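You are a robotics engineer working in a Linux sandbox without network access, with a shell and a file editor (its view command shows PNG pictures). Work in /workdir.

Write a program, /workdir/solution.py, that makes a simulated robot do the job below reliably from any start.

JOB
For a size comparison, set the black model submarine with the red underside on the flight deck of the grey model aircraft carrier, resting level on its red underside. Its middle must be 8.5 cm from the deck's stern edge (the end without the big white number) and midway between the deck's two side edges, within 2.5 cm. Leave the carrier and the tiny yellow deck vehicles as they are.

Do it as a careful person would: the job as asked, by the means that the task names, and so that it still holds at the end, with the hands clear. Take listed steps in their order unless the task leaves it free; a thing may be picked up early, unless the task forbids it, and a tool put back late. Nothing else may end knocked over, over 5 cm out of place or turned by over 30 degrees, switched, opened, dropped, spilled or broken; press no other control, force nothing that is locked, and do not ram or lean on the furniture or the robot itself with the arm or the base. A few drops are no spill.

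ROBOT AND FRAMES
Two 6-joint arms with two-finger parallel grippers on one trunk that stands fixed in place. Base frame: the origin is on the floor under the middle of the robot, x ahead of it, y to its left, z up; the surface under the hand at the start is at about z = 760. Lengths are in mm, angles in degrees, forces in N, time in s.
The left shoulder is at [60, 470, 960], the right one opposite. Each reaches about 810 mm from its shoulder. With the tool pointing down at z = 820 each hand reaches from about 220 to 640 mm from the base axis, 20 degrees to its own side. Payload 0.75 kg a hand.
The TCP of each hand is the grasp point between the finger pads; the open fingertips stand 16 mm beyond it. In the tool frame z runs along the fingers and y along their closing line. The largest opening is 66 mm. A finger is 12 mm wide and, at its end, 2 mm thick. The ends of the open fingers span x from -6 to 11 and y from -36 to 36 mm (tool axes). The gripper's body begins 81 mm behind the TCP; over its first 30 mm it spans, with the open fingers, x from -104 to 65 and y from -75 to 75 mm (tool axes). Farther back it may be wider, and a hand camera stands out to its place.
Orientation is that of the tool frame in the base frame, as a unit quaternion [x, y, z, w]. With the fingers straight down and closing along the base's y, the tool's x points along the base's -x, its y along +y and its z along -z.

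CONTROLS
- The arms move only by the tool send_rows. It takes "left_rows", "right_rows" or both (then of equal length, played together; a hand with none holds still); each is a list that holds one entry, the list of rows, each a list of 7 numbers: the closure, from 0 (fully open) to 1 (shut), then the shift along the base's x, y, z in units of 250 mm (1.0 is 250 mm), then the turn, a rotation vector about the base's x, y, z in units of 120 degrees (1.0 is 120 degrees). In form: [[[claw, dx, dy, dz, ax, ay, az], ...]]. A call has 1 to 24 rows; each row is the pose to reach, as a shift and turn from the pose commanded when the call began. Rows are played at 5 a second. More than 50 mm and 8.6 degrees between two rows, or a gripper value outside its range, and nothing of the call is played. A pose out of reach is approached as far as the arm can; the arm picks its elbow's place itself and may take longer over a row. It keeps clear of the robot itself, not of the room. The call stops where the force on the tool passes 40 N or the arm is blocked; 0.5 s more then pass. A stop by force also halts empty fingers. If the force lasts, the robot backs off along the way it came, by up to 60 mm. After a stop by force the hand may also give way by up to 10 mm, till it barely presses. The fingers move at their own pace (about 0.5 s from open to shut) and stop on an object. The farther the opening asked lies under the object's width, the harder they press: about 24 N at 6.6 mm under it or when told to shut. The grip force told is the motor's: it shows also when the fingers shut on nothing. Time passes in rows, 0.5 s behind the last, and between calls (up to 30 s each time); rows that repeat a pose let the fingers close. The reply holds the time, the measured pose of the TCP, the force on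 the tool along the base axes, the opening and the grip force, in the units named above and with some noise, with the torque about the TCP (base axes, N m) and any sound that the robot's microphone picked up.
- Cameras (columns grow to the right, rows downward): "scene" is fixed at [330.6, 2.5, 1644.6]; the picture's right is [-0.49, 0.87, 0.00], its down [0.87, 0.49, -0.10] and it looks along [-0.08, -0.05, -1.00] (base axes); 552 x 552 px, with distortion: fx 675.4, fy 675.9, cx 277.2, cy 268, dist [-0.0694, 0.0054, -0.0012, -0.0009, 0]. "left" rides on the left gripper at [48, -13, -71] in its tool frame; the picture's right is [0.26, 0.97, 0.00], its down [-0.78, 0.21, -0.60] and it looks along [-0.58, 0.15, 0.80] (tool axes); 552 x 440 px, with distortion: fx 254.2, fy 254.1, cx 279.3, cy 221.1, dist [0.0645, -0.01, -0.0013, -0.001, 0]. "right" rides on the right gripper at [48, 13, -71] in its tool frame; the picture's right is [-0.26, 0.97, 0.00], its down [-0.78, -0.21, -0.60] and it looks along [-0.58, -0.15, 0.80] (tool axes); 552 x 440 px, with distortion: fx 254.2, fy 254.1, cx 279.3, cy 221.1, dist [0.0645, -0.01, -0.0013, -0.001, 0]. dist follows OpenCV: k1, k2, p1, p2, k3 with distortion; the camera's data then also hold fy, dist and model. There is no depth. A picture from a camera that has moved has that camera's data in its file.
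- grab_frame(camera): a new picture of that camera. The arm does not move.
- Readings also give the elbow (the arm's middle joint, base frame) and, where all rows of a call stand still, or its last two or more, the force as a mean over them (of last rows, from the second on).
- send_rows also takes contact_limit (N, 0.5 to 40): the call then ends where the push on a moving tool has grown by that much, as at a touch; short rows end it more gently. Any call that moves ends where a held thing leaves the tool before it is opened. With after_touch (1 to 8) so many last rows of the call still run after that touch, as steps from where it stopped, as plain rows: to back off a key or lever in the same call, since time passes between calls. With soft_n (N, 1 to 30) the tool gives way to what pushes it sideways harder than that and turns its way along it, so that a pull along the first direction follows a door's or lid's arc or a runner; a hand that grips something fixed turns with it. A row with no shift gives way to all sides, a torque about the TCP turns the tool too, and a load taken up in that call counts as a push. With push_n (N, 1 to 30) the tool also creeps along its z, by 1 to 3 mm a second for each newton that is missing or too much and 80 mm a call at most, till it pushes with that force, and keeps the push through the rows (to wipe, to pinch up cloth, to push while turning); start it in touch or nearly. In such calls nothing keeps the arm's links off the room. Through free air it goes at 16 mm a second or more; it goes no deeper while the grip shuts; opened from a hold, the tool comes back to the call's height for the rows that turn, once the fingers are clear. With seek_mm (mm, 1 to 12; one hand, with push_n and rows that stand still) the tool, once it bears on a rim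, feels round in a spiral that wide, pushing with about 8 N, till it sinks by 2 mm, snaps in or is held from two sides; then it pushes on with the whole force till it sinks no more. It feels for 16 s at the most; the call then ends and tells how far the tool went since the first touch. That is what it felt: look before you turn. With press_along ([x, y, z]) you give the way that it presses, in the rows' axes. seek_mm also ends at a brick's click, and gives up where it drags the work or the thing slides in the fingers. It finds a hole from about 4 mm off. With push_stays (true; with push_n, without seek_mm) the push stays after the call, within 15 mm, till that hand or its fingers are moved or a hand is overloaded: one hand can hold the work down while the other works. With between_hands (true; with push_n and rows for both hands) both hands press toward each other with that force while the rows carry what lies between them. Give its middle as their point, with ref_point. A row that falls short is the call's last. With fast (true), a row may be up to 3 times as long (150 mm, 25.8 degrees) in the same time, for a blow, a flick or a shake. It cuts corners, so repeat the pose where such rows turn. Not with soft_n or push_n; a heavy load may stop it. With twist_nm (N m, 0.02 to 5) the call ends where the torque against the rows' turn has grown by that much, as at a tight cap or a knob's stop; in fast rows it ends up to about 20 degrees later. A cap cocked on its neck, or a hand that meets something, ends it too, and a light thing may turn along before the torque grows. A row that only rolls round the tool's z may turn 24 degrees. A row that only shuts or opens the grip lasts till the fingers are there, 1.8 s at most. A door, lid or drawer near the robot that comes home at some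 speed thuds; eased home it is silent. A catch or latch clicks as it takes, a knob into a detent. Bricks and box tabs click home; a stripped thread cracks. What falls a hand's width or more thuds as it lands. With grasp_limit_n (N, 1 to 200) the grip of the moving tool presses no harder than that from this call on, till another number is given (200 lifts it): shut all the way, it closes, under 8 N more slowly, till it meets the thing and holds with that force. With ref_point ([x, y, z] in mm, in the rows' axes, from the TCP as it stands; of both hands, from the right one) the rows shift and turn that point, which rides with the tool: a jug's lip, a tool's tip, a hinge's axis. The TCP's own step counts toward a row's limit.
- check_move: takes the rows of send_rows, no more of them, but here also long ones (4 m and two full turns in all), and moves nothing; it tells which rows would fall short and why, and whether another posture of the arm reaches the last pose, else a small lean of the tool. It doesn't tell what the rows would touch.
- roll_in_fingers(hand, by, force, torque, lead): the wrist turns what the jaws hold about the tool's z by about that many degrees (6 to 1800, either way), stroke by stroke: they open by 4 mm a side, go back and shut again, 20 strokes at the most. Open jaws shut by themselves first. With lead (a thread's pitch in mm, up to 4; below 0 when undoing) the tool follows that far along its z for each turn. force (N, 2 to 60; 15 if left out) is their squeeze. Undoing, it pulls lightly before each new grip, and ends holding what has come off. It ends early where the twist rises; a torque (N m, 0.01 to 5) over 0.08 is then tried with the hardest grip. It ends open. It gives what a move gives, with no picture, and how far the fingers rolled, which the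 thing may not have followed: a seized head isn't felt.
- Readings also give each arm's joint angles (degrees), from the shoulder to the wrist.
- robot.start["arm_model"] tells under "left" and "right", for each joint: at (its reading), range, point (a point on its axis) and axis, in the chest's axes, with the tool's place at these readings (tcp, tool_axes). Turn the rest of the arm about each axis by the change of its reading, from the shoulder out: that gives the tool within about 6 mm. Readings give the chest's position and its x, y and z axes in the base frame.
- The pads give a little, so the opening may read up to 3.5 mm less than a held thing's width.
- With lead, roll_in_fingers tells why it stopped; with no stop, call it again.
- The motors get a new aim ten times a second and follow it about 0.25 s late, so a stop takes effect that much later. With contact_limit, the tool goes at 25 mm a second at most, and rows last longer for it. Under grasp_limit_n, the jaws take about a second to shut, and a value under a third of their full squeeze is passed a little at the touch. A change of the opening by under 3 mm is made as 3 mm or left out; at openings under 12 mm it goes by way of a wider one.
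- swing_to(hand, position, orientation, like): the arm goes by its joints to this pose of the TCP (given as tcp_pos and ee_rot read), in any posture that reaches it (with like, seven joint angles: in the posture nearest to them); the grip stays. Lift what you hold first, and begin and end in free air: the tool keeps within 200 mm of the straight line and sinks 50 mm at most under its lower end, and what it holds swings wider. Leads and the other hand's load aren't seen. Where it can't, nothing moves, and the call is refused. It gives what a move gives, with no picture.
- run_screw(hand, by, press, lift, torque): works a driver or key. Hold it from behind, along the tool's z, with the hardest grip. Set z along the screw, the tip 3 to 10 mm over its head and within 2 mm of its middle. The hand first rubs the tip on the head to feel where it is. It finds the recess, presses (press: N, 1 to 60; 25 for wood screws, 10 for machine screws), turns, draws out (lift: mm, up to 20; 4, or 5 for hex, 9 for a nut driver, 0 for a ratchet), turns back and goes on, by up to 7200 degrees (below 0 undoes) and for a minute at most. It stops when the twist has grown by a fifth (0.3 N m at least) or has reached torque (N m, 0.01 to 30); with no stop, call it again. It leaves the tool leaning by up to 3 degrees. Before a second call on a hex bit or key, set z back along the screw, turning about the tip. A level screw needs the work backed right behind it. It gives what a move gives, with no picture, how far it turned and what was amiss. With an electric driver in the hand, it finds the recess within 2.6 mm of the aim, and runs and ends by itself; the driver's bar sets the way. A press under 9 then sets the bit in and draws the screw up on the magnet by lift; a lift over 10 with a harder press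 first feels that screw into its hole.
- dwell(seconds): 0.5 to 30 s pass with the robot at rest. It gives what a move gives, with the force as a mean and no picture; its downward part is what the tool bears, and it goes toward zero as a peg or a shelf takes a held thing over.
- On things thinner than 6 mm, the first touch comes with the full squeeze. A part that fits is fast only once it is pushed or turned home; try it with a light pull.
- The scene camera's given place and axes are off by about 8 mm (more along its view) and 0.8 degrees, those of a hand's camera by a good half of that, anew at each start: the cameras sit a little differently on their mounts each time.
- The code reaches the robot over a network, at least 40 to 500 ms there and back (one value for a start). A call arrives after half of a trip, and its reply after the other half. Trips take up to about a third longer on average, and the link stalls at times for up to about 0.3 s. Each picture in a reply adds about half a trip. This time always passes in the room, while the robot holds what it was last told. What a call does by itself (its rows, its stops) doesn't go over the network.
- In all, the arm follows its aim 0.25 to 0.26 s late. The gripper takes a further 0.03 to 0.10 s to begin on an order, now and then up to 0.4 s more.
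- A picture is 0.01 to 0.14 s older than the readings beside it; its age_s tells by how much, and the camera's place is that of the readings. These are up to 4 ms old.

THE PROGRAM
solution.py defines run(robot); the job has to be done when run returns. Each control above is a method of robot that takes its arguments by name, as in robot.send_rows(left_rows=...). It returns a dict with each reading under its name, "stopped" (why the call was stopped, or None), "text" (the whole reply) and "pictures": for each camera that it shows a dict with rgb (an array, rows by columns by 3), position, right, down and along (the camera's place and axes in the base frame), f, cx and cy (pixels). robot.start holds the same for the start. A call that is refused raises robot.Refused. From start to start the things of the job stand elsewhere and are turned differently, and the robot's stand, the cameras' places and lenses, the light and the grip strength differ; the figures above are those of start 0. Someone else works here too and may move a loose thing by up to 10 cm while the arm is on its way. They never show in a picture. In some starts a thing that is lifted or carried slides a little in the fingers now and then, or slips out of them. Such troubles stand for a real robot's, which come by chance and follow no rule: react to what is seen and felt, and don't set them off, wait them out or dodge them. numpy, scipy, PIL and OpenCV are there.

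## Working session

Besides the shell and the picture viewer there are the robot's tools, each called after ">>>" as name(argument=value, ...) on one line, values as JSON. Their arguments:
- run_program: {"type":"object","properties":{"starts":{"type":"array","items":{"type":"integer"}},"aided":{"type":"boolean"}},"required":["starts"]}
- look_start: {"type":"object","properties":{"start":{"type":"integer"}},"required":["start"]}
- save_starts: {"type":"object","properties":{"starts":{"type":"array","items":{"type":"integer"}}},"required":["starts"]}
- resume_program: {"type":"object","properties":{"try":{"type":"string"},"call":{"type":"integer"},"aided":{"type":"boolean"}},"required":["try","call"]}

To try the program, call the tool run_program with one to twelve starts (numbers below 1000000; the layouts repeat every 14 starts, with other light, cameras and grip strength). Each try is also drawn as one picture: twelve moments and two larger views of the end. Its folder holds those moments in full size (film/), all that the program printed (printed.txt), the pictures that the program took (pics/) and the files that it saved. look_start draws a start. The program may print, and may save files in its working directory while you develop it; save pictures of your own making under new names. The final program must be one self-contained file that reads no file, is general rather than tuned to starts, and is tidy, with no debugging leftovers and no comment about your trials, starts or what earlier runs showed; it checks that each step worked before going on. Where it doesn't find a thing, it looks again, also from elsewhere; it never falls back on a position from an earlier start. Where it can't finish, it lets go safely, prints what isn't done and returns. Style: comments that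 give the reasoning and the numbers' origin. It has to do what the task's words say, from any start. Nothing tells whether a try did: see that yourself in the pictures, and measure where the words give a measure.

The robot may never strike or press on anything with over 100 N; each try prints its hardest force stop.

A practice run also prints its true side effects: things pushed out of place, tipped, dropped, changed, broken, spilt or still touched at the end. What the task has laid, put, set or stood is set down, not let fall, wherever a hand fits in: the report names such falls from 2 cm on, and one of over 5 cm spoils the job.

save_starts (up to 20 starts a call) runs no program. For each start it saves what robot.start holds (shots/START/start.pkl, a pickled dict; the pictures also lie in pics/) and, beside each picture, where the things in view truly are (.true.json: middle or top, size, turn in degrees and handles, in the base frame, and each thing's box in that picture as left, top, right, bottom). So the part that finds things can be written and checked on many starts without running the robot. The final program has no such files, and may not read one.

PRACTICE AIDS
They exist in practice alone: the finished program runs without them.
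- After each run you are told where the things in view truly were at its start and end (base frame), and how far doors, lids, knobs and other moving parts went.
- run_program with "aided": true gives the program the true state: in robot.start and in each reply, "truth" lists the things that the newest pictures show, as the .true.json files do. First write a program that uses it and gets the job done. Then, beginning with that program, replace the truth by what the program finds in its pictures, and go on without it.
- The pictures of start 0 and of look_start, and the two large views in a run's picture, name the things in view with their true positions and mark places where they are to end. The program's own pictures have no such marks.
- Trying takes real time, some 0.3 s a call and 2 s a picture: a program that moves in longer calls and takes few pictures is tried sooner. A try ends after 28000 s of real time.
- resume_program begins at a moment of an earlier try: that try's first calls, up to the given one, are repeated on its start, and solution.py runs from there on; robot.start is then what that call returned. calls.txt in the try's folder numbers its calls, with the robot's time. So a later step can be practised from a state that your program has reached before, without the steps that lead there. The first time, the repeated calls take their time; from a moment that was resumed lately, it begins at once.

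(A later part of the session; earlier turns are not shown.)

>>> run_program(starts=[20,21,22,23,24,25,26,27], aided=true)

```text
start 20: the program ran to its end; ended at 147 s after 70 calls; force stops 0; side effects: none; picture: runs/014_start20/film.png
truly, at the start (base frame, mm): model submarine middle [371.0, -109.0, 777.0], turned 90.0 degrees; aft flight deck top [512.0, -15.0, 842.0], turned 90.0 degrees; sprue stub middle [522.0, -282.0, 848.0], turned 90.0 degrees; tiny fire truck middle [524.0, -272.0, 849.0], turned 90.0 degrees; tiny tow tractor middle [511.0, -238.0, 847.0], turned 90.0 degrees; tiny tow tractor middle [528.0, -244.0, 847.0], turned 90.0 degrees; sprue stub middle [530.0, -252.0, 844.0], turned 90.0 degrees; tiny crash crane middle [527.0, -188.0, 852.0], turned 90.0 degrees; model aircraft carrier middle [514.0, -204.0, 856.0], turned 90.0 degrees; wooden display base middle [499.0, -219.0, 775.0], turned 90.0 degrees; history plaque middle [574.0, -361.0, 786.0], turned 90.0 degrees; tiny mid-size delta jet middle [605.0, -309.0, 786.0], turned 90.0 degrees; tiny swept-wing attack jet middle [605.0, -278.0, 786.0], turned 89.0 degrees; tiny wide-winged bomber middle [602.0, -220.0, 788.0], turned 90.0 degrees; aircraft sprue middle [626.0, -256.0, 778.0], turned 90.0 degrees; long dark runner middle [619.0, -284.0, 765.0], turned 90.0 degrees
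truly, at the end (base frame, mm): model submarine middle [516.0, -14.0, 859.0], turned 90.0 degrees; aft flight deck top [512.0, -15.0, 842.0], turned 90.0 degrees; turntable platter middle [460.0, -715.0, 810.0], turned to -0.0 degrees (shut 0.0, open 360.0); display turntable middle [484.0, -715.0, 775.0], turned 90.0 degrees; turntable switch middle [563.0, -725.0, 795.0], slid to 0.0 (shut 0.0, open 10.0); sprue stub middle [522.0, -282.0, 848.0], turned 90.0 degrees; tiny fire truck middle [524.0, -272.0, 849.0], turned 90.0 degrees
truly, parts that move: turntable platter turns from 0 (shut) to 360 (open) degrees: -0 at the start, -0 to -0 on the way, -0 at the end; turntable switch slides from 0 (shut) to 10 (open) mm: 0 at the start, 0 to 0 on the way, 0 at the end; booklet cover turns from 0 (shut) to 180 (open) degrees: -0 at the start, -0 to -0 on the way, -0 at the end
Done: the submarine rests on the aft flight deck.

start 21: the program ran to its end; ended at 132 s after 62 calls; force stops 0; side effects: none; picture: runs/014_start21/film.png
truly, at the start (base frame, mm): model submarine middle [338.0, -88.0, 777.0], turned 90.0 degrees; aft flight deck top [512.0, 35.0, 842.0], turned 90.0 degrees; tiny tow tractor middle [511.0, -188.0, 847.0], turned 90.0 degrees; tiny fire truck middle [524.0, -222.0, 849.0], turned 90.0 degrees; tiny tow tractor middle [528.0, -194.0, 847.0], turned 90.0 degrees; tiny crash crane middle [527.0, -138.0, 852.0], turned 90.0 degrees; sprue stub middle [522.0, -232.0, 848.0], turned 90.0 degrees; model aircraft carrier middle [514.0, -154.0, 856.0], turned 90.0 degrees; wooden display base middle [499.0, -169.0, 775.0], turned 90.0 degrees; ship nameplate middle [584.0, -157.0, 786.0], turned 90.0 degrees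; tiny wide-winged bomber middle [602.0, -170.0, 788.0], turned 90.0 degrees; history plaque middle [574.0, -311.0, 786.0], turned 90.0 degrees; tiny swept-wing attack jet middle [605.0, -228.0, 786.0], turned 89.0 degrees; tiny mid-size delta jet middle [605.0, -259.0, 786.0], turned 90.0 degrees; dark runner with a middle pin middle [613.0, -145.0, 765.0], turned 90.0 degrees; aircraft sprue middle [626.0, -206.0, 778.0], turned 90.0 degrees
truly, at the end (base frame, mm): model submarine middle [511.0, 40.0, 859.0], turned 90.0 degrees; aft flight deck top [512.0, 35.0, 842.0], turned 90.0 degrees; turntable platter middle [460.0, -665.0, 810.0], turned to -0.0 degrees (shut 0.0, open 360.0); display turntable middle [484.0, -665.0, 775.0], turned 90.0 degrees; turntable switch middle [563.0, -675.0, 795.0], slid to 0.0 (shut 0.0, open 10.0); mixer cup middle [425.0, -895.0, 821.0], turned to -0.0 degrees (shut 0.0, open 360.0)
truly, parts that move: dial turns from 0 (shut) to 355 (open) degrees: 0 at the start, 0 to 0 on the way, 0 at the end; turntable platter turns from 0 (shut) to 360 (open) degrees: -0 at the start, -0 to -0 on the way, -0 at the end; turntable switch slides from 0 (shut) to 10 (open) mm: 0 at the start, 0 to 0 on the way, 0 at the end; booklet cover turns from 0 (shut) to 180 (open) degrees: -0 at the start, -0 to -0 on the way, -0 at the end; mixer cup turns from 0 (shut) to 360 (open) degrees: -0 at the start, -0 to -0 on the way, -0 at the end
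Done: the submarine rests on the aft flight deck.

start 22: the program ran to its end; ended at 112 s after 53 calls; force stops 0; side effects: none; picture: runs/014_start22/film.png
truly, at the start (base frame, mm): model submarine middle [304.0, 178.0, 777.0], turned 135.0 degrees; aft flight deck top [337.0, 387.0, 842.0], turned 135.0 degrees; tiny crash crane middle [470.0, 274.0, 852.0], turned 135.0 degrees; model aircraft carrier middle [473.0, 255.0, 856.0], turned 135.0 degrees; tiny tow tractor middle [494.0, 228.0, 847.0], turned 135.0 degrees; short dark pinned offcut middle [416.0, 451.0, 764.0], turned 135.0 degrees; tiny tow tractor middle [510.0, 236.0, 847.0], turned 135.0 degrees; thick dark runner with an end pin middle [394.0, 482.0, 765.0], turned 135.0 degrees; dark T-shaped runner middle [413.0, 477.0, 765.0], turned 135.0 degrees; plain light sprue rod middle [362.0, 516.0, 764.0], turned 135.0 degrees; light runner with three pins middle [380.0, 514.0, 765.0], turned 135.0 degrees; long light runner with a short branch middle [404.0, 504.0, 765.0], turned 135.0 degrees; short light pinned offcut middle [424.0, 494.0, 764.0], turned 135.0 degrees; long light runner with a long branch middle [417.0, 507.0, 765.0], turned 135.0 degrees; tiny fire truck middle [528.0, 214.0, 849.0], turned 135.0 degrees; sprue stub middle [496.0, 379.0, 767.0], turned 135.0 degrees
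truly, at the end (base frame, mm): model submarine middle [335.0, 391.0, 859.0], turned 136.0 degrees; aft flight deck top [337.0, 387.0, 842.0], turned 135.0 degrees; plain light sprue rod middle [362.0, 516.0, 764.0], turned 135.0 degrees; light runner with three pins middle [380.0, 514.0, 765.0], turned 135.0 degrees; booklet cover middle [401.0, 570.0, 763.0], turned to -0.0 degrees (shut 0.0, open 180.0); stubby thick light offcut middle [405.0, 529.0, 765.0], turned 135.0 degrees; thin dark sprue rod middle [401.0, 523.0, 764.0], turned 138.0 degrees; instruction booklet middle [401.0, 570.0, 761.0], turned 134.0 degrees; long light runner with a short branch middle [404.0, 504.0, 765.0], turned 135.0 degrees; thick dark runner with an end pin middle [394.0, 482.0, 765.0], turned 135.0 degrees; long light runner with a long branch middle [417.0, 507.0, 765.0], turned 135.0 degrees; thin dark sprue rod middle [420.0, 511.0, 764.0], turned 135.0 degrees; very thin light sprue rod middle [410.0, 489.0, 764.0], turned 135.0 degrees; dark T-shaped runner middle [413.0, 477.0, 765.0], turned 135.0 degrees; short light pinned offcut middle [424.0, 494.0, 764.0], turned 135.0 degrees; short dark pinned offcut middle [416.0, 451.0, 764.0], turned 135.0 degrees
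truly, parts that move: booklet cover turns from 0 (shut) to 180 (open) degrees: -0 at the start, -0 to -0 on the way, -0 at the end
Done: the submarine rests on the aft flight deck.

start 23: the program ran to its end; ended at 144 s after 64 calls; force stops 0; side effects: none; picture: runs/014_start23/film.png
truly, at the start (base frame, mm): model submarine middle [302.0, -21.0, 777.0], turned 90.0 degrees; aft flight deck top [462.0, -15.0, 842.0], turned 90.0 degrees; tiny crash crane middle [477.0, -188.0, 852.0], turned 90.0 degrees; tiny tow tractor middle [461.0, -238.0, 847.0], turned 90.0 degrees; model aircraft carrier middle [464.0, -204.0, 856.0], turned 90.0 degrees; tiny tow tractor middle [478.0, -244.0, 847.0], turned 90.0 degrees; tiny fire truck middle [474.0, -272.0, 849.0], turned 90.0 degrees; sprue stub middle [472.0, -282.0, 848.0], turned 90.0 degrees; wooden display base middle [449.0, -219.0, 775.0], turned 90.0 degrees; tiny mid-size delta jet middle [555.0, -309.0, 786.0], turned 90.0 degrees; aircraft sprue middle [576.0, -256.0, 778.0], turned 90.0 degrees; tiny folded-wing radar plane middle [595.0, -203.0, 772.0], turned 90.0 degrees; sanding stick middle [569.0, -252.0, 761.0], turned 90.0 degrees; history plaque middle [524.0, -361.0, 786.0], turned 90.0 degrees; tiny narrow delta jet middle [603.0, -236.0, 769.0], turned 90.0 degrees; dark T-shaped runner middle [579.0, -5.0, 765.0], turned 90.0 degrees
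truly, at the end (base frame, mm): model submarine middle [465.0, -15.0, 859.0], turned 90.0 degrees; aft flight deck top [462.0, -15.0, 842.0], turned 90.0 degrees; turntable platter middle [410.0, -715.0, 810.0], turned to -0.0 degrees (shut 0.0, open 360.0); display turntable middle [434.0, -715.0, 775.0], turned 90.0 degrees; turntable switch middle [513.0, -725.0, 795.0], slid to 0.0 (shut 0.0, open 10.0); sprue stub middle [472.0, -282.0, 848.0], turned 90.0 degrees; tiny fire truck middle [474.0, -272.0, 849.0], turned 90.0 degrees; dial middle [580.0, 410.0, 808.0], turned to 0.0 degrees (shut 0.0, open 355.0); history plaque middle [524.0, -361.0, 786.0], turned 90.0 degrees; masking tape middle [600.0, 550.0, 772.0], turned 90.0 degrees; tiny tow tractor middle [461.0, -238.0, 847.0], turned 90.0 degrees; tiny tow tractor middle [478.0, -244.0, 847.0], turned 90.0 degrees; kitchen timer middle [580.0, 410.0, 777.0], turned 90.0 degrees
truly, parts that move: turntable platter turns from 0 (shut) to 360 (open) degrees: -0 at the start, -0 to -0 on the way, -0 at the end; turntable switch slides from 0 (shut) to 10 (open) mm: 0 at the start, 0 to 0 on the way, 0 at the end; dial turns from 0 (shut) to 355 (open) degrees: 0 at the start, 0 to 0 on the way, 0 at the end; booklet cover turns from 0 (shut) to 180 (open) degrees: -0 at the start, -0 to -0 on the way, -0 at the end
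Done: the submarine rests on the aft flight deck.

start 24: the program ran to its end; ended at 145 s after 67 calls; force stops 0; side effects: none; picture: runs/014_start24/film.png
truly, at the start (base frame, mm): model submarine middle [300.0, -76.0, 777.0], turned 90.0 degrees; aft flight deck top [462.0, 85.0, 842.0], turned 90.0 degrees; tiny tow tractor middle [461.0, -138.0, 847.0], turned 90.0 degrees; tiny crash crane middle [477.0, -88.0, 852.0], turned 90.0 degrees; tiny tow tractor middle [478.0, -144.0, 847.0], turned 90.0 degrees; model aircraft carrier middle [464.0, -104.0, 856.0], turned 90.0 degrees; tiny fire truck middle [474.0, -172.0, 849.0], turned 90.0 degrees; sprue stub middle [480.0, -152.0, 844.0], turned 90.0 degrees; sprue stub middle [472.0, -182.0, 848.0], turned 90.0 degrees; wooden display base middle [449.0, -119.0, 775.0], turned 90.0 degrees; history plaque middle [524.0, -261.0, 786.0], turned 90.0 degrees; tiny mid-size delta jet middle [555.0, -209.0, 786.0], turned 90.0 degrees; plain light sprue rod middle [571.0, 159.0, 764.0], turned 90.0 degrees; thick dark runner with an end pin middle [569.0, 112.0, 765.0], turned 90.0 degrees; aircraft sprue middle [576.0, -156.0, 778.0], turned 90.0 degrees; light runner with three pins middle [582.0, 145.0, 765.0], turned 90.0 degrees
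truly, at the end (base frame, mm): model submarine middle [467.0, 87.0, 859.0], turned 90.0 degrees; aft flight deck top [462.0, 85.0, 842.0], turned 90.0 degrees; turntable platter middle [410.0, -615.0, 810.0], turned to -0.0 degrees (shut 0.0, open 360.0); display turntable middle [434.0, -615.0, 775.0], turned 90.0 degrees; turntable switch middle [513.0, -625.0, 795.0], slid to 0.0 (shut 0.0, open 10.0); dial middle [580.0, 510.0, 808.0], turned to 0.0 degrees (shut 0.0, open 355.0); mixer cup middle [375.0, -845.0, 821.0], turned to -0.0 degrees (shut 0.0, open 360.0); kitchen timer middle [580.0, 510.0, 777.0], turned 90.0 degrees; brush pot middle [550.0, -740.0, 807.0], turned 90.0 degrees; paint mixer middle [400.0, -850.0, 786.0], turned 90.0 degrees; masking tape middle [600.0, 650.0, 772.0], turned 90.0 degrees
truly, parts that move: dial turns from 0 (shut) to 355 (open) degrees: 0 at the start, 0 to 0 on the way, 0 at the end; booklet cover turns from 0 (shut) to 180 (open) degrees: -0 at the start, -0 to -0 on the way, -0 at the end; turntable platter turns from 0 (shut) to 360 (open) degrees: -0 at the start, -0 to -0 on the way, -0 at the end; turntable switch slides from 0 (shut) to 10 (open) mm: 0 at the start, 0 to 0 on the way, 0 at the end; mixer cup turns from 0 (shut) to 360 (open) degrees: -0 at the start, -0 to -0 on the way, -0 at the end
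Done: the submarine rests on the aft flight deck.

start 25: the program ran to its end; ended at 666 s after 235 calls; force stops 0; side effects: none; picture: runs/014_start25/film.png
truly, at the start (base frame, mm): model submarine middle [336.0, -32.0, 777.0], turned 90.0 degrees; aft flight deck top [512.0, 35.0, 842.0], turned 90.0 degrees; tiny tow tractor middle [511.0, -188.0, 847.0], turned 90.0 degrees; tiny fire truck middle [524.0, -222.0, 849.0], turned 90.0 degrees; tiny tow tractor middle [528.0, -194.0, 847.0], turned 90.0 degrees; sprue stub middle [522.0, -232.0, 848.0], turned 90.0 degrees; sprue stub middle [530.0, -202.0, 844.0], turned 90.0 degrees; tiny crash crane middle [527.0, -138.0, 852.0], turned 90.0 degrees; model aircraft carrier middle [514.0, -154.0, 856.0], turned 90.0 degrees; wooden display base middle [499.0, -169.0, 775.0], turned 90.0 degrees; ship nameplate middle [584.0, -157.0, 786.0], turned 90.0 degrees; tiny wide-winged bomber middle [602.0, -170.0, 788.0], turned 90.0 degrees; history plaque middle [574.0, -311.0, 786.0], turned 90.0 degrees; tiny swept-wing attack jet middle [605.0, -228.0, 786.0], turned 89.0 degrees; tiny mid-size delta jet middle [605.0, -259.0, 786.0], turned 90.0 degrees; aircraft sprue middle [626.0, -206.0, 778.0], turned 90.0 degrees
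truly, at the end (base frame, mm): model submarine middle [511.0, 36.0, 859.0], turned 89.0 degrees; aft flight deck top [512.0, 35.0, 842.0], turned 90.0 degrees; turntable platter middle [460.0, -665.0, 810.0], turned to -0.0 degrees (shut 0.0, open 360.0); display turntable middle [484.0, -665.0, 775.0], turned 90.0 degrees; turntable switch middle [563.0, -675.0, 795.0], slid to 0.0 (shut 0.0, open 10.0); mixer cup middle [425.0, -895.0, 821.0], turned to -0.0 degrees (shut 0.0, open 360.0); dial middle [630.0, 460.0, 808.0], turned to 0.0 degrees (shut 0.0, open 355.0)
truly, parts that move: turntable platter turns from 0 (shut) to 360 (open) degrees: -0 at the start, -0 to -0 on the way, -0 at the end; dial turns from 0 (shut) to 355 (open) degrees: 0 at the start, 0 to 0 on the way, 0 at the end; booklet cover turns from 0 (shut) to 180 (open) degrees: -0 at the start, -0 to -0 on the way, -0 at the end; turntable switch slides from 0 (shut) to 10 (open) mm: 0 at the start, 0 to 0 on the way, 0 at the end; mixer cup turns from 0 (shut) to 360 (open) degrees: -0 at the start, -0 to -0 on the way, -0 at the end
Trouble: the submarine does not stay in one place.
Trouble: the submarine is not seen.
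Trouble: the submarine is not seen.
Done: the submarine rests on the aft flight deck.

start 26: the program ran to its end; ended at 144 s after 65 calls; force stops 0; side effects: none; picture: runs/014_start26/film.png
truly, at the start (base frame, mm): model submarine middle [314.0, -83.0, 777.0], turned 90.0 degrees; aft flight deck top [512.0, 35.0, 842.0], turned 90.0 degrees; tiny tow tractor middle [511.0, -188.0, 847.0], turned 90.0 degrees; tiny crash crane middle [527.0, -138.0, 852.0], turned 90.0 degrees; model aircraft carrier middle [514.0, -154.0, 856.0], turned 90.0 degrees; tiny tow tractor middle [528.0, -194.0, 847.0], turned 90.0 degrees; tiny fire truck middle [524.0, -222.0, 849.0], turned 90.0 degrees; sprue stub middle [522.0, -232.0, 848.0], turned 90.0 degrees; wooden display base middle [499.0, -169.0, 775.0], turned 90.0 degrees; plain light sprue rod middle [621.0, 109.0, 764.0], turned 90.0 degrees; history plaque middle [574.0, -311.0, 786.0], turned 90.0 degrees; thick dark runner with an end pin middle [619.0, 62.0, 765.0], turned 90.0 degrees; light runner with three pins middle [632.0, 95.0, 765.0], turned 90.0 degrees; dark T-shaped runner middle [629.0, 45.0, 765.0], turned 90.0 degrees; aircraft sprue middle [626.0, -206.0, 778.0], turned 90.0 degrees; long light runner with a short branch middle [642.0, 70.0, 765.0], turned 90.0 degrees
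truly, at the end (base frame, mm): model submarine middle [514.0, 40.0, 859.0], turned 91.0 degrees; aft flight deck top [512.0, 35.0, 842.0], turned 90.0 degrees; turntable platter middle [460.0, -665.0, 810.0], turned to -0.0 degrees (shut 0.0, open 360.0); display turntable middle [484.0, -665.0, 775.0], turned 90.0 degrees; turntable switch middle [563.0, -675.0, 795.0], slid to 0.0 (shut 0.0, open 10.0); mixer cup middle [425.0, -895.0, 821.0], turned to -0.0 degrees (shut 0.0, open 360.0)
truly, parts that move: dial turns from 0 (shut) to 355 (open) degrees: 0 at the start, 0 to 0 on the way, 0 at the end; turntable platter turns from 0 (shut) to 360 (open) degrees: -0 at the start, -0 to -0 on the way, -0 at the end; booklet cover turns from 0 (shut) to 180 (open) degrees: -0 at the start, -0 to -0 on the way, -0 at the end; turntable switch slides from 0 (shut) to 10 (open) mm: 0 at the start, 0 to 0 on the way, 0 at the end; mixer cup turns from 0 (shut) to 360 (open) degrees: -0 at the start, -0 to -0 on the way, -0 at the end
Done: the submarine rests on the aft flight deck.

start 27: the program ran to its end; ended at 506 s after 212 calls; force stops 0; side effects: none; picture: runs/014_start27/film.png
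truly, at the start (base frame, mm): model submarine middle [370.0, 9.0, 777.0], turned 90.0 degrees; aft flight deck top [512.0, -15.0, 842.0], turned 90.0 degrees; tiny tow tractor middle [511.0, -238.0, 847.0], turned 90.0 degrees; tiny crash crane middle [527.0, -188.0, 852.0], turned 90.0 degrees; tiny tow tractor middle [528.0, -244.0, 847.0], turned 90.0 degrees; tiny fire truck middle [524.0, -272.0, 849.0], turned 90.0 degrees; sprue stub middle [530.0, -252.0, 844.0], turned 90.0 degrees; model aircraft carrier middle [514.0, -204.0, 856.0], turned 90.0 degrees; sprue stub middle [522.0, -282.0, 848.0], turned 90.0 degrees; wooden display base middle [499.0, -219.0, 775.0], turned 90.0 degrees; tiny wide-winged bomber middle [602.0, -220.0, 788.0], turned 90.0 degrees; history plaque middle [574.0, -361.0, 786.0], turned 90.0 degrees; aircraft sprue middle [626.0, -256.0, 778.0], turned 90.0 degrees; sanding stick middle [619.0, -252.0, 761.0], turned 90.0 degrees; plain dark runner middle [627.0, -249.0, 765.0], turned 90.0 degrees; tiny folded-wing radar plane middle [645.0, -203.0, 772.0], turned 90.0 degrees
truly, at the end (base frame, mm): model submarine middle [517.0, -14.0, 859.0], turned 90.0 degrees; aft flight deck top [512.0, -15.0, 842.0], turned 90.0 degrees; turntable platter middle [460.0, -715.0, 810.0], turned to -0.0 degrees (shut 0.0, open 360.0); display turntable middle [484.0, -715.0, 775.0], turned 90.0 degrees; sprue stub middle [522.0, -282.0, 848.0], turned 90.0 degrees; tiny fire truck middle [524.0, -272.0, 849.0], turned 90.0 degrees; turntable switch middle [563.0, -725.0, 795.0], slid to 0.0 (shut 0.0, open 10.0); tiny tow tractor middle [511.0, -238.0, 847.0], turned 90.0 degrees; history plaque middle [574.0, -361.0, 786.0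], turned 90.0 degrees; tiny tow tractor middle [528.0, -244.0, 847.0], turned 90.0 degrees
truly, parts that move: turntable platter turns from 0 (shut) to 360 (open) degrees: -0 at the start, -0 to -0 on the way, -0 at the end; dial turns from 0 (shut) to 355 (open) degrees: 0 at the start, 0 to 0 on the way, 0 at the end; turntable switch slides from 0 (shut) to 10 (open) mm: 0 at the start, 0 to 0 on the way, 0 at the end; booklet cover turns from 0 (shut) to 180 (open) degrees: -0 at the start, -0 to -0 on the way, -0 at the end
Trouble: the submarine lies 4 mm off, rolled by 4 degrees.
Trouble: the submarine is not between the fingers.
Trouble: the submarine is not seen.
Done: the submarine rests on the aft flight deck.
```

```bash
cd /workdir; python3 dev/brief.py runs/014_* | sed 's/ | [0-9]* [-0-9]* 842 y90//' | grep -v 'PLAN.*P0'
```

```text
== runs/014_start20 Done: the submarine rests on the aft flight deck.
  45.0 PLAN left turn 0 pitch 35 along -20 lean 5 open 28 depth 6.5 -> 0 [95.3 -141.6 -73.0] -0.0 
  74.9 push -0.91 height -0.72 misses 2.31 0.08
  78.4 GRIP wanted 5 got -1.56 in tool [13.0 -0.1 18.8] jump [0.3 0.4 0.2]   P8 370 -109 777 y90 t1
    89.4 held 0.93 True 17.2 [360.3 -7.5 792.3] [-90.0 -11.6 -8.6] moved [-0.2 0.3 -5.5 12.5 2.2 0.1] P11 359 -12 798 y90 t14
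    89.4 held 0.96 True 17.2 [360.3 -7.5 792.3] [-90.0 -11.7 -8.7] moved [-0.2 0.3 -5.4 12.6 2.3 0.1] P11 359 -12 798 y90 t14
    89.4 held 0.94 True 17.2 [360.3 -7.5 792.2] [-90.0 -11.7 -8.7] moved [-0.2 0.3 -5.5 12.7 2.3 0.1] P11 359 -12 798 y90 t14
  124.5 released, tips 3.47   P16 514 -13 870 y90 t1
  131.1 result [0.6 2.0 -0.2] 1.34   P18 516 -14 859 y90 t1
== runs/014_start21 Done: the submarine rests on the aft flight deck.
  48.5 PLAN left turn 0 pitch 35 along 4 lean 0 open 40 depth 6.5 -> 0 [124.0 -177.1 -73.0] 0.0 
  75.1 push -0.3 height -2.06 misses -1.39 -1.5 -0.18
  79.6 GRIP wanted 0 got -1.83 in tool [-4.2 0.0 6.7] jump [1.4 -0.2 0.1]   P8 336 -88 777 y90 t5
    84.4 held 0.86 False 16.8 [334.0 -94.2 794.8] [-90.3 0.3 -2.1] moved [-0.1 -1.5 0.8 1.1 -0.0 0.1] P10 336 -93 802 y90 t5
    84.4 held 0.82 False 16.8 [334.0 -94.7 795.0] [-90.3 0.4 -2.1] moved [-0.1 -2.0 1.0 1.0 -0.0 0.1] P10 336 -93 802 y90 t5
    84.4 held 0.85 False 16.8 [334.0 -95.0 795.0] [-90.2 0.7 -2.1] moved [-0.1 -2.3 1.0 0.7 -0.0 0.2] P10 336 -93 802 y90 t5
    89.9 held 0.97 True 16.8 [356.5 32.1 797.5] [-90.8 1.4 4.3] moved [-0.1 -1.2 0.6 -0.1 -6.1 0.4] P11 358 34 803 y90 t5
    89.9 held 0.96 True 16.8 [356.5 32.1 797.5] [-90.8 1.5 4.4] moved [-0.1 -1.2 0.6 -0.1 -6.2 0.4] P11 358 34 803 y90 t5
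    89.9 held 0.96 True 16.8 [356.5 32.1 797.5] [-90.8 1.5 4.3] moved [-0.1 -1.2 0.6 -0.2 -6.1 0.4] P11 358 34 803 y90 t5
  110.6 released, tips 3.17   P16 511 40 866 y90 t1
  116.9 result [-3.0 -3.8 -0.5] 0.07   P18 511 40 859 y90 t0
== runs/014_start22 Done: the submarine rests on the aft flight deck.
  36.2 PLAN left turn 180 pitch 10 along 4 lean 0 open 40 depth 6.5 -> 0 [125.9 -170.6 -73.0] -0.0 
  64.4 push 0.34 height 0.22 misses 2.59 1.13 -0.14
  68.5 GRIP wanted 0 got 0.29 in tool [-0.4 0.1 11.4] jump [0.8 -0.2 0.2]   P8 304 180 777 y134 t2 | 337 387 842 y135
  97.8 released, tips 5.87   P16 336 391 866 y135 t2 | 337 387 842 y135
  104.2 result [-3.0 -1.0 -0.2] 0.25   P18 335 391 859 y136 t2 | 337 387 842 y135
== runs/014_start23 Done: the submarine rests on the aft flight deck.
  49.6 PLAN left turn 0 pitch 30 along 4 lean 0 open 40 depth 6.5 -> 0 [7.5 -160.2 -73.0] -0.0 
  78.1 push -0.03 height -0.34 misses -0.76 -0.33 0.06
  82.5 GRIP wanted 0 got -1.89 in tool [-4.3 0.1 7.8] jump [-0.5 -0.7 -0.3]   P8 303 -21 778 y90 t2
  119.7 released, tips 7.64   P16 463 -13 869 y90 t0
  126.5 result [2.1 0.6 -0.4] 1.16   P18 465 -15 859 y90 t0
== runs/014_start24 Done: the submarine rests on the aft flight deck.
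  46.7 PLAN left turn 0 pitch 20 along 4 lean 0 open 40 depth 6.5 -> 0 [159.5 -161.2 -73.0] 0.0 
  78.0 push 0.22 height -1.46 misses -0.61 -0.49 -0.22
  82.4 GRIP wanted 0 got 0.9 in tool [-4.7 0.0 8.0] jump [0.1 -0.4 -0.0] 
  121.2 released, tips 3.43   P16 464 89 867 y90 t0
  128.1 result [-0.1 2.6 -0.1] 2.26   P18 467 87 859 y90 t0
== runs/014_start25 Trouble: the submarine does not stay in one place.
Trouble: the submarine is not seen.
Trouble: the submarine is not seen.
Done: the submarine rests on the aft flight deck.
  46.3 PLAN left turn 0 pitch 30 along 4 lean 0 open 40 depth 6.5 -> 0 [66.9 -176.0 -73.0] -0.0 
    59.3 spot 0.41 False [387.5 -119.5 769.0] [-80.1 2.8 0.0] moved [48.5 -98.0 -2.1] P4 374 -69 777 y98 t13
    65.8 spot 0.38 False [379.0 -82.4 775.8] [-78.9 2.5 -0.0] moved [40.0 -60.9 4.8] P5 374 -69 777 y98 t13
    72.3 spot 0.65 True [373.1 -60.6 771.4] [-81.7 -0.0 -14.4] moved [-22.0 -188.5 -79.5] P6 374 -69 777 y98 t13
    79.8 spot 0.69 True [373.7 -58.2 771.5] [-81.5 -0.1 -13.3] moved [-22.8 -46.2 -79.5] P7 374 -69 777 y98 t13
  79.8 PLAN left turn 0 pitch 30 along -8 lean 0 open 34 depth 6.5 -> 0 [105.9 -143.3 -70.5] -0.0   P7 374 -69 777 y98 t13
    86.4 spot 0.39 False [378.9 -83.4 776.4] [-79.2 1.9 0.0] moved [5.2 -25.2 4.9] P8 374 -69 777 y98 t13
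    93.6 spot 0.63 True [373.0 -60.4 771.9] [-81.8 0.2 -14.7] moved [-22.1 -188.3 -79.1] P9 374 -69 777 y98 t13
    99.9 spot 0.68 True [373.7 -58.2 771.6] [-81.7 -0.4 -13.4] moved [-22.8 -46.2 -79.4] P10 374 -69 777 y98 t13
  99.9 PLAN left turn 0 pitch 30 along -8 lean 0 open 34 depth 6.5 -> 0 [105.9 -143.3 -70.4] -0.0 
    106.8 spot 0.4 False [378.9 -79.3 783.0] [-79.2 2.4 -0.0] moved [5.2 -21.1 11.4] P11 374 -69 777 y98 t13
    113.6 spot 0.61 True [372.8 -61.6 769.7] [-81.6 0.7 -14.4] moved [-22.4 -189.5 -81.3] P12 374 -69 777 y98 t13
    120.3 spot 0.66 True [374.1 -57.9 773.1] [-81.6 -0.9 -13.9] moved [-22.4 -45.8 -77.9] P13 374 -69 777 y98 t13
  120.3 PLAN left turn 0 pitch 30 along -8 lean 0 open 34 depth 6.5 -> 0 [105.6 -142.9 -68.9] -0.0 
    126.5 spot 0.4 False [378.8 -80.3 778.9] [-78.8 1.9 -0.0] moved [4.7 -22.4 5.8] P14 374 -69 777 y98 t13
    133.9 spot 0.63 True [372.9 -60.2 771.6] [-81.7 -0.2 -14.2] moved [-22.2 -188.1 -79.3] P15 374 -69 777 y98 t13
    140.4 spot 0.69 True [373.8 -58.2 772.0] [-81.7 -0.4 -13.4] moved [-22.7 -46.1 -79.0] P16 374 -69 777 y98 t13
  140.4 PLAN left turn 0 pitch 30 along -8 lean 0 open 34 depth 6.5 -> 0 [105.9 -143.2 -70.0] -0.0 
    146.8 spot 0.44 False [378.5 -77.1 783.8] [-79.3 2.1 0.0] moved [4.7 -18.9 11.8] P17 374 -69 777 y98 t13
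    153.6 spot 0.64 True [373.3 -59.9 772.3] [-81.9 0.0 -13.5] moved [-21.8 -187.8 -78.7] P18 374 -69 777 y98 t13
    160.4 spot 0.68 True [373.6 -58.3 771.6] [-81.6 -0.2 -13.9] moved [-22.9 -46.2 -79.4] P19 374 -69 777 y98 t13
  160.4 PLAN left turn 0 pitch 30 along -8 lean 0 open 34 depth 6.5 -> 0 [106.0 -143.4 -70.4] -0.0 
    167.3 spot 0.42 False [378.9 -79.5 781.8] [-79.1 2.5 -0.0] moved [5.3 -21.3 10.2] P20 374 -69 777 y98 t13
    174.1 spot 0.64 True [373.0 -60.7 771.2] [-81.7 0.3 -14.1] moved [-22.2 -188.6 -79.8] P21 374 -69 777 y98 t13
    180.4 spot 0.69 True [374.0 -58.3 771.4] [-81.7 -0.2 -13.5] moved [-22.6 -46.3 -79.5] P22 374 -69 777 y98 t13
  180.4 PLAN left turn 0 pitch 30 along -8 lean 0 open 34 depth 6.5 -> 0 [106.0 -143.0 -70.5] -0.0 
    187.1 spot 0.41 False [378.5 -78.6 781.5] [-79.0 1.9 0.0] moved [4.5 -20.2 10.1] P23 374 -69 777 y98 t13
  187.1 TROUBLE the submarine does not stay in one place 
  204.5 PLAN left turn 0 pitch 30 along -20 lean 0 open 28 depth 6.5 -> 0 [105.4 -138.5 -73.0] -0.0 
  235.1 PLAN left turn 0 pitch 30 along -20 lean 0 open 28 depth 6.5 -> 0 [105.4 -138.5 -73.0] -0.0 
    242.3 spot 0.4 False [382.2 -79.4 783.3] [-79.1 3.1 -0.0] moved [2.1 -22.5 14.3] P27 374 -69 777 y98 t13
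    248.7 spot 0.61 True [375.3 -59.8 768.3] [-81.8 0.4 -14.2] moved [-21.5 -188.4 -82.7] P28 374 -69 777 y98 t13
    254.7 spot 0.42 False [382.1 -80.2 779.6] [-79.0 2.4 -0.0] moved [-16.1 -68.9 -71.4] P29 374 -69 777 y98 t13
    291.6 spot 0.38 False [373.8 -89.7 777.8] [-78.2 0.1 0.0] moved [-17.4 -69.1 -73.1] P31 374 -69 777 y98 t13
    297.5 spot 0.44 False [374.3 -91.4 781.7] [-78.3 -1.1 0.0] moved [-18.4 69.2 -69.2] P32 374 -69 777 y98 t13
    304.2 spot 0.47 False [293.3 -182.9 774.0] [89.3 4.6 0.0] moved [-100.8 117.8 -76.9] P33 374 -69 777 y98 t13
    310.3 spot 0.41 False [296.0 -286.5 774.2] [88.7 5.6 0.0] moved [-99.6 154.1 -76.7] P34 374 -69 777 y98 t13
  310.3 TROUBLE the submarine is not seen 
  322.0 PLAN left turn 0 pitch 30 along -20 lean 0 open 28 depth 6.5 -> 0 [105.4 -138.5 -73.0] -0.0 
  353.9 PLAN left turn 0 pitch 30 along -20 lean 0 open 28 depth 6.5 -> 0 [105.4 -138.5 -73.0] -0.0 
    365.5 spot 0.66 True [378.1 -58.9 769.9] [-81.6 -0.2 -12.7] moved [0.4 -1.0 -1.8] P39 374 -69 777 y98 t13
    369.4 spot 0.15 False [385.5 -127.0 767.1] [-94.3 -1.4 -0.0] moved [7.3 -68.0 -2.9] P40 374 -69 777 y98 t13
    375.3 spot 0.44 False [382.4 -81.2 782.9] [-79.2 2.6 0.0] moved [4.2 -22.3 13.0] P41 374 -69 777 y98 t13
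    382.6 spot 0.48 False [378.4 -73.3 770.1] [-81.6 -0.5 -0.0] moved [-18.8 -202.0 -80.9] P42 374 -69 777 y98 t13
    389.5 spot 0.66 True [377.2 -57.8 771.9] [-81.7 -0.8 -13.8] moved [-21.4 -46.5 -79.1] P43 374 -69 777 y98 t13
  389.5 PLAN left turn 0 pitch 30 along -8 lean 0 open 28 depth 6.5 -> 0 [106.3 -141.8 -70.1] -0.0 
    395.9 spot 0.41 False [382.1 -82.0 780.7] [-79.4 2.5 0.0] moved [4.9 -24.2 8.8] P44 374 -69 777 y98 t13
    402.6 spot 0.56 False [377.7 -73.9 770.0] [-82.0 0.7 -0.0] moved [-19.6 -202.6 -81.0] P45 374 -69 777 y98 t13
  408.9 PLAN left turn 0 pitch 30 along -8 lean 0 open 28 depth 6.5 -> 0 [106.5 -141.7 -70.7] -0.0 
    415.4 spot 0.45 False [382.1 -79.5 782.1] [-79.1 2.0 0.0] moved [4.7 -21.5 10.8] P47 374 -69 777 y98 t13
    421.9 spot 0.68 True [376.8 -55.2 775.4] [-82.1 -1.8 -13.8] moved [-20.5 -183.9 -75.6] P48 374 -69 777 y98 t13
  421.9 PLAN left turn 0 pitch 30 along 4 lean 0 open 28 depth 6.5 -> 0 [103.7 -142.2 -66.6] -0.0 
    432.6 spot 0.66 True [377.4 -57.9 772.1] [-81.6 -0.8 -12.5] moved [0.6 -2.7 -3.3] P49 374 -69 777 y98 t13
    435.4 spot 0.38 False [384.1 -87.9 782.6] [-80.1 0.8 0.0] moved [6.7 -30.0 10.6] P50 374 -69 777 y98 t13
    440.3 spot 0.46 False [382.4 -77.7 784.5] [-79.3 1.3 -0.0] moved [5.1 -19.8 12.4] P51 374 -69 777 y98 t13
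    446.8 spot 0.62 True [376.5 -57.9 770.9] [-81.8 -0.2 -13.7] moved [-20.8 -186.6 -80.1] P52 374 -69 777 y98 t13
    452.6 spot 0.66 True [377.4 -57.6 772.6] [-81.7 -1.1 -13.1] moved [-21.2 -46.3 -78.4] P53 374 -69 777 y98 t13
  452.6 PLAN left turn 0 pitch 35 along 4 lean 0 open 28 depth 6.5 -> 0 [106.1 -141.6 -69.4] -0.0 
    458.5 spot 0.47 False [382.1 -84.6 773.8] [-78.9 1.6 0.0] moved [4.7 -27.0 1.2] P54 374 -69 777 y98 t13
    464.7 spot 0.61 True [376.2 -58.4 770.1] [-81.8 -0.6 -14.1] moved [-21.1 -187.1 -81.0] P55 374 -69 777 y98 t13
    470.7 spot 0.66 True [377.4 -57.7 772.0] [-81.6 -0.6 -13.5] moved [-21.1 -46.5 -79.0] P56 374 -69 777 y98 t13
  470.7 PLAN left turn 0 pitch 30 along -8 lean 0 open 28 depth 6.5 -> 0 [106.3 -141.6 -70.0] -0.0 
    476.6 spot 0.41 False [382.1 -81.6 781.6] [-79.5 2.8 -0.0] moved [4.7 -23.9 9.7] P57 374 -69 777 y98 t13
    482.9 spot 0.6 True [376.2 -58.3 770.6] [-81.9 -0.3 -14.0] moved [-21.0 -187.0 -80.4] P58 374 -69 777 y98 t13
    488.9 spot 0.42 False [382.6 -78.7 782.0] [-79.2 2.2 -0.0] moved [-16.0 -67.5 -69.0] P59 374 -69 777 y98 t13
    526.0 spot 0.38 False [373.9 -88.3 780.0] [-77.8 1.6 0.0] moved [-17.2 -67.5 -70.9] P61 374 -69 777 y98 t13
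    531.8 spot 0.35 False [373.9 -95.5 777.2] [-77.8 0.7 0.0] moved [-18.5 65.2 -73.7] P62 374 -69 777 y98 t13
    537.4 spot 0.35 False [231.9 -339.0 765.8] [-131.6 3.2 -0.0] moved [-161.9 -38.3 -85.1] P63 374 -69 777 y98 t13
    543.2 spot 0.44 False [295.5 -282.4 772.2] [89.8 2.8 0.0] moved [-99.7 158.3 -78.7] P64 374 -69 777 y98 t13
  543.2 TROUBLE the submarine is not seen 
  554.4 PLAN left turn 0 pitch 30 along -20 lean 0 open 28 depth 6.5 -> 0 [105.4 -138.5 -73.0] 0.0 
  583.9 PLAN left turn 0 pitch 30 along -20 lean 0 open 28 depth 6.5 -> 0 [105.4 -138.5 -73.0] 0.0 
    591.4 spot 0.68 True [377.5 -58.2 770.2] [-81.6 0.1 -12.9] moved [-3.3 -0.7 1.1] P68 374 -69 777 y98 t13
  615.1 push -2.0 height -1.73 misses 1.11 0.9 1.02 0.09
  618.9 GRIP wanted 0 got -4.74 in tool [12.2 0.2 17.2] jump [0.1 0.6 0.0]   P74 371 -70 777 y97 t3
  644.0 released, tips 3.19   P79 512 37 870 y89 t2
  650.8 result [0.1 -3.2 0.2] 1.9   P81 511 36 859 y89 t2
== runs/014_start26 Done: the submarine rests on the aft flight deck.
  48.5 PLAN left turn 0 pitch 35 along 4 lean 0 open 40 depth 6.5 -> 0 [119.7 -202.0 -73.0] -0.0 
  79.8 push -0.25 height -2.72 misses -1.03 -1.38 -0.94 -0.02
  83.8 GRIP wanted 0 got -2.23 in tool [-3.3 0.2 4.6] jump [-1.2 -0.5 0.3]   P8 315 -83 777 y90 t0
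  120.7 released, tips 0.98   P16 514 38 866 y90 t2
  127.6 result [-2.9 -0.6 -0.6] 1.6   P18 514 40 859 y91 t1
== runs/014_start27 Trouble: the submarine lies 4 mm off, rolled by 4 degrees.
Trouble: the submarine is not between the fingers.
Trouble: the submarine is not seen.
Done: the submarine rests on the aft flight deck.
  47.8 PLAN left turn 0 pitch 35 along -20 lean 0 open 28 depth 6.5 -> 0 [-24.0 -145.4 -73.0] 0.0 
  66.8 PLAN left turn 0 pitch 40 along -20 lean 0 open 40 depth 6.5 -> 0 [24.6 -188.1 -81.7] 0.0   P4 326 -41 777 y94 t10
  82.7 PLAN left turn 0 pitch 40 along -20 lean -5 open 40 depth 6.5 -> 0 [18.6 -185.0 -76.5] 0.0   P7 326 -41 777 y94 t9
  110.2 push 2.19 height 0.56 misses -3.39 -0.84 -0.26
  114.3 GRIP wanted -5 got -2.79 in tool [12.1 0.4 20.1] jump [0.1 -0.7 -0.1]   P14 329 -41 778 y94 t1
  142.9 released, tips -1.73   P22 515 -18 872 y90 t2
  149.5 result [3.1 1.7 2.4] 4.2   P24 516 -18 859 y90 t2
  149.5 PLAN left turn 0 pitch 40 along -20 lean 5 open 40 depth 4.1 -> 0 [3.1 1.7 11.4] -0.0 
    171.5 spot 0.23 False [516.3 -10.8 848.3] [-96.7 1.3 0.0] moved [-3.9 6.3 -0.1] P29 516 -18 859 y90 t2
  171.5 TROUBLE the submarine is not between the fingers 
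  211.4 PLAN left turn 0 pitch 40 along -20 lean 5 open 40 depth 4.1 -> 0 [-1.4 -6.0 9.0] -0.0 
  246.8 PLAN left turn 0 pitch 40 along -20 lean 5 open 40 depth 4.1 -> 0 [-1.4 -6.0 9.0] 0.0 
    253.2 spot 0.36 False [512.9 -16.9 859.1] [-95.9 0.4 0.0] moved [2.5 -7.2 8.1] P34 516 -18 859 y90 t2
    258.8 spot 0.43 True [510.9 -26.6 851.5] [-92.9 7.5 44.3] moved [115.5 -94.1 0.5] P35 516 -18 859 y90 t2
    264.5 spot 0.07 False [234.2 124.9 767.4] [-69.1 0.0 -0.0] moved [-162.9 197.4 -83.6] P36 516 -18 859 y90 t2
    303.3 spot 0.12 False [214.5 94.4 764.2] [-88.7 0.5 -0.0] moved [-203.6 166.0 -87.1] P39 516 -18 859 y90 t2
    308.8 spot 0.44 False [489.4 -332.3 847.2] [101.4 -4.5 0.0] moved [68.7 -120.8 -4.0] P40 516 -18 859 y90 t2
    315.3 spot 0.39 False [283.0 -243.5 769.7] [140.6 -2.7 0.0] moved [-140.3 108.1 -81.5] P41 516 -18 859 y90 t2
    321.3 spot 0.42 False [283.7 -331.3 771.6] [136.9 2.7 -0.0] moved [-142.2 160.1 -79.7] P42 516 -18 859 y90 t2
  321.3 TROUBLE the submarine is not seen 
  358.0 PLAN left turn 0 pitch 40 along -20 lean 5 open 40 depth 4.1 -> 0 [-1.4 -6.0 9.0] 0.0 
  399.0 PLAN left turn 0 pitch 40 along -20 lean 5 open 40 depth 4.1 -> 0 [-1.4 -6.0 9.0] -0.0 
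    406.2 spot 0.51 True [513.8 -14.8 852.7] [-90.0 -0.7 -23.9] moved [3.3 -5.4 1.7] P47 516 -18 859 y90 t2
  413.1 PLAN left turn 0 pitch 40 along -20 lean 5 open 40 depth 4.1 -> 0 [6.4 6.4 2.8] -0.0 
  423.9 PLAN left turn 0 pitch 40 along -20 lean 0 open 40 depth 6.0 -> 0 [4.4 1.7 8.5] -0.0 
    449.8 spot 0.67 True [517.2 -15.5 851.1] [-89.6 -1.0 2.7] moved [0.0 0.1 -0.1] P55 516 -18 859 y90 t2
  460.3 push 0.45 height -0.38 misses 0.07 0.04
  464.1 GRIP wanted 0 got 2.06 in tool [8.4 0.2 19.5] jump [0.6 -0.5 -0.3]   P56 516 -18 859 y89 t2
    466.9 held 0.59 True 17.2 [518.1 -15.2 864.5] [-89.7 -1.8 -0.1] moved [-0.1 0.8 1.2 4.0 1.1 -0.7] P58 517 -18 872 y90 t1
    466.9 held 0.63 True 17.2 [518.1 -15.1 864.5] [-89.8 -1.9 -0.3] moved [-0.1 0.8 1.3 4.2 1.3 -0.7] P58 517 -18 872 y90 t1
    466.9 held 0.63 True 17.2 [518.1 -15.1 864.5] [-89.7 -1.9 -0.3] moved [-0.1 0.8 1.3 4.1 1.3 -0.7] P58 517 -18 872 y90 t1
  484.2 released, tips 3.52   P62 515 -13 867 y90 t1
  490.4 result [0.7 2.9 0.9] 3.65   P64 517 -14 859 y90 t2
```

```bash
cd /workdir; ls; ls dev; ls runs | tail -30; wc -l dev/p*.py; cat dev/build.sh
```

```text
dev
pics
runs
shots
solution.py
start0
T_scene.npy
__pycache__
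ba.py
brief.py
build.sh
cam.py
deck0.py
deckres.pkl
e1.py
e2.py
e3.py
e4.py
e5.py
ed.py
empty.py
fing.py
fing2.py
fr.py
kin.py
lib0.py
m_left_a.png
m_left_b.png
m_right_a.png
m_right_b.png
m_scene_a.png
m_scene_b.png
mk1.py
mk2.py
mont.py
p1_vision.py
p2_arm.py
p3_plan.py
p4_task.py
showlog.py
sol.py
t.png
t1.py
t2.png
t2.py
t3.py
t4.py
t5.py
t6.py
u1.py
u2.py
u3.py
u4.py
v1.py
v2.py
v3.py
004_start11
004_start3
004_start8
004_start9
005_start3
006_start3
007_start2
007_start3
007_start8
008_start10
009_start11
009_start17
009_start7
010_start0
010_start3
010_start7
011_start3
012_start3
013_start0
013_start2
013_start3
013_start7
014_start20
014_start21
014_start22
014_start23
014_start24
014_start25
014_start26
014_start27
  482 dev/p1_vision.py
  273 dev/p2_arm.py
  187 dev/p3_plan.py
  419 dev/p4_task.py
 1361 total
#!/bin/bash
# build.sh [final] : dev build keeps the #DBG lines
cd /workdir
if [ "$1" = final ]; then cat dev/p1_vision.py dev/p2_arm.py dev/p3_plan.py dev/p4_task.py | grep -v '#DBG' > solution.py
else cat dev/p1_vision.py dev/p2_arm.py dev/p3_plan.py ${1:-dev/p4_task.py} > solution.py; fi
cp solution.py dev/sol.py; python3 -m py_compile dev/sol.py
```

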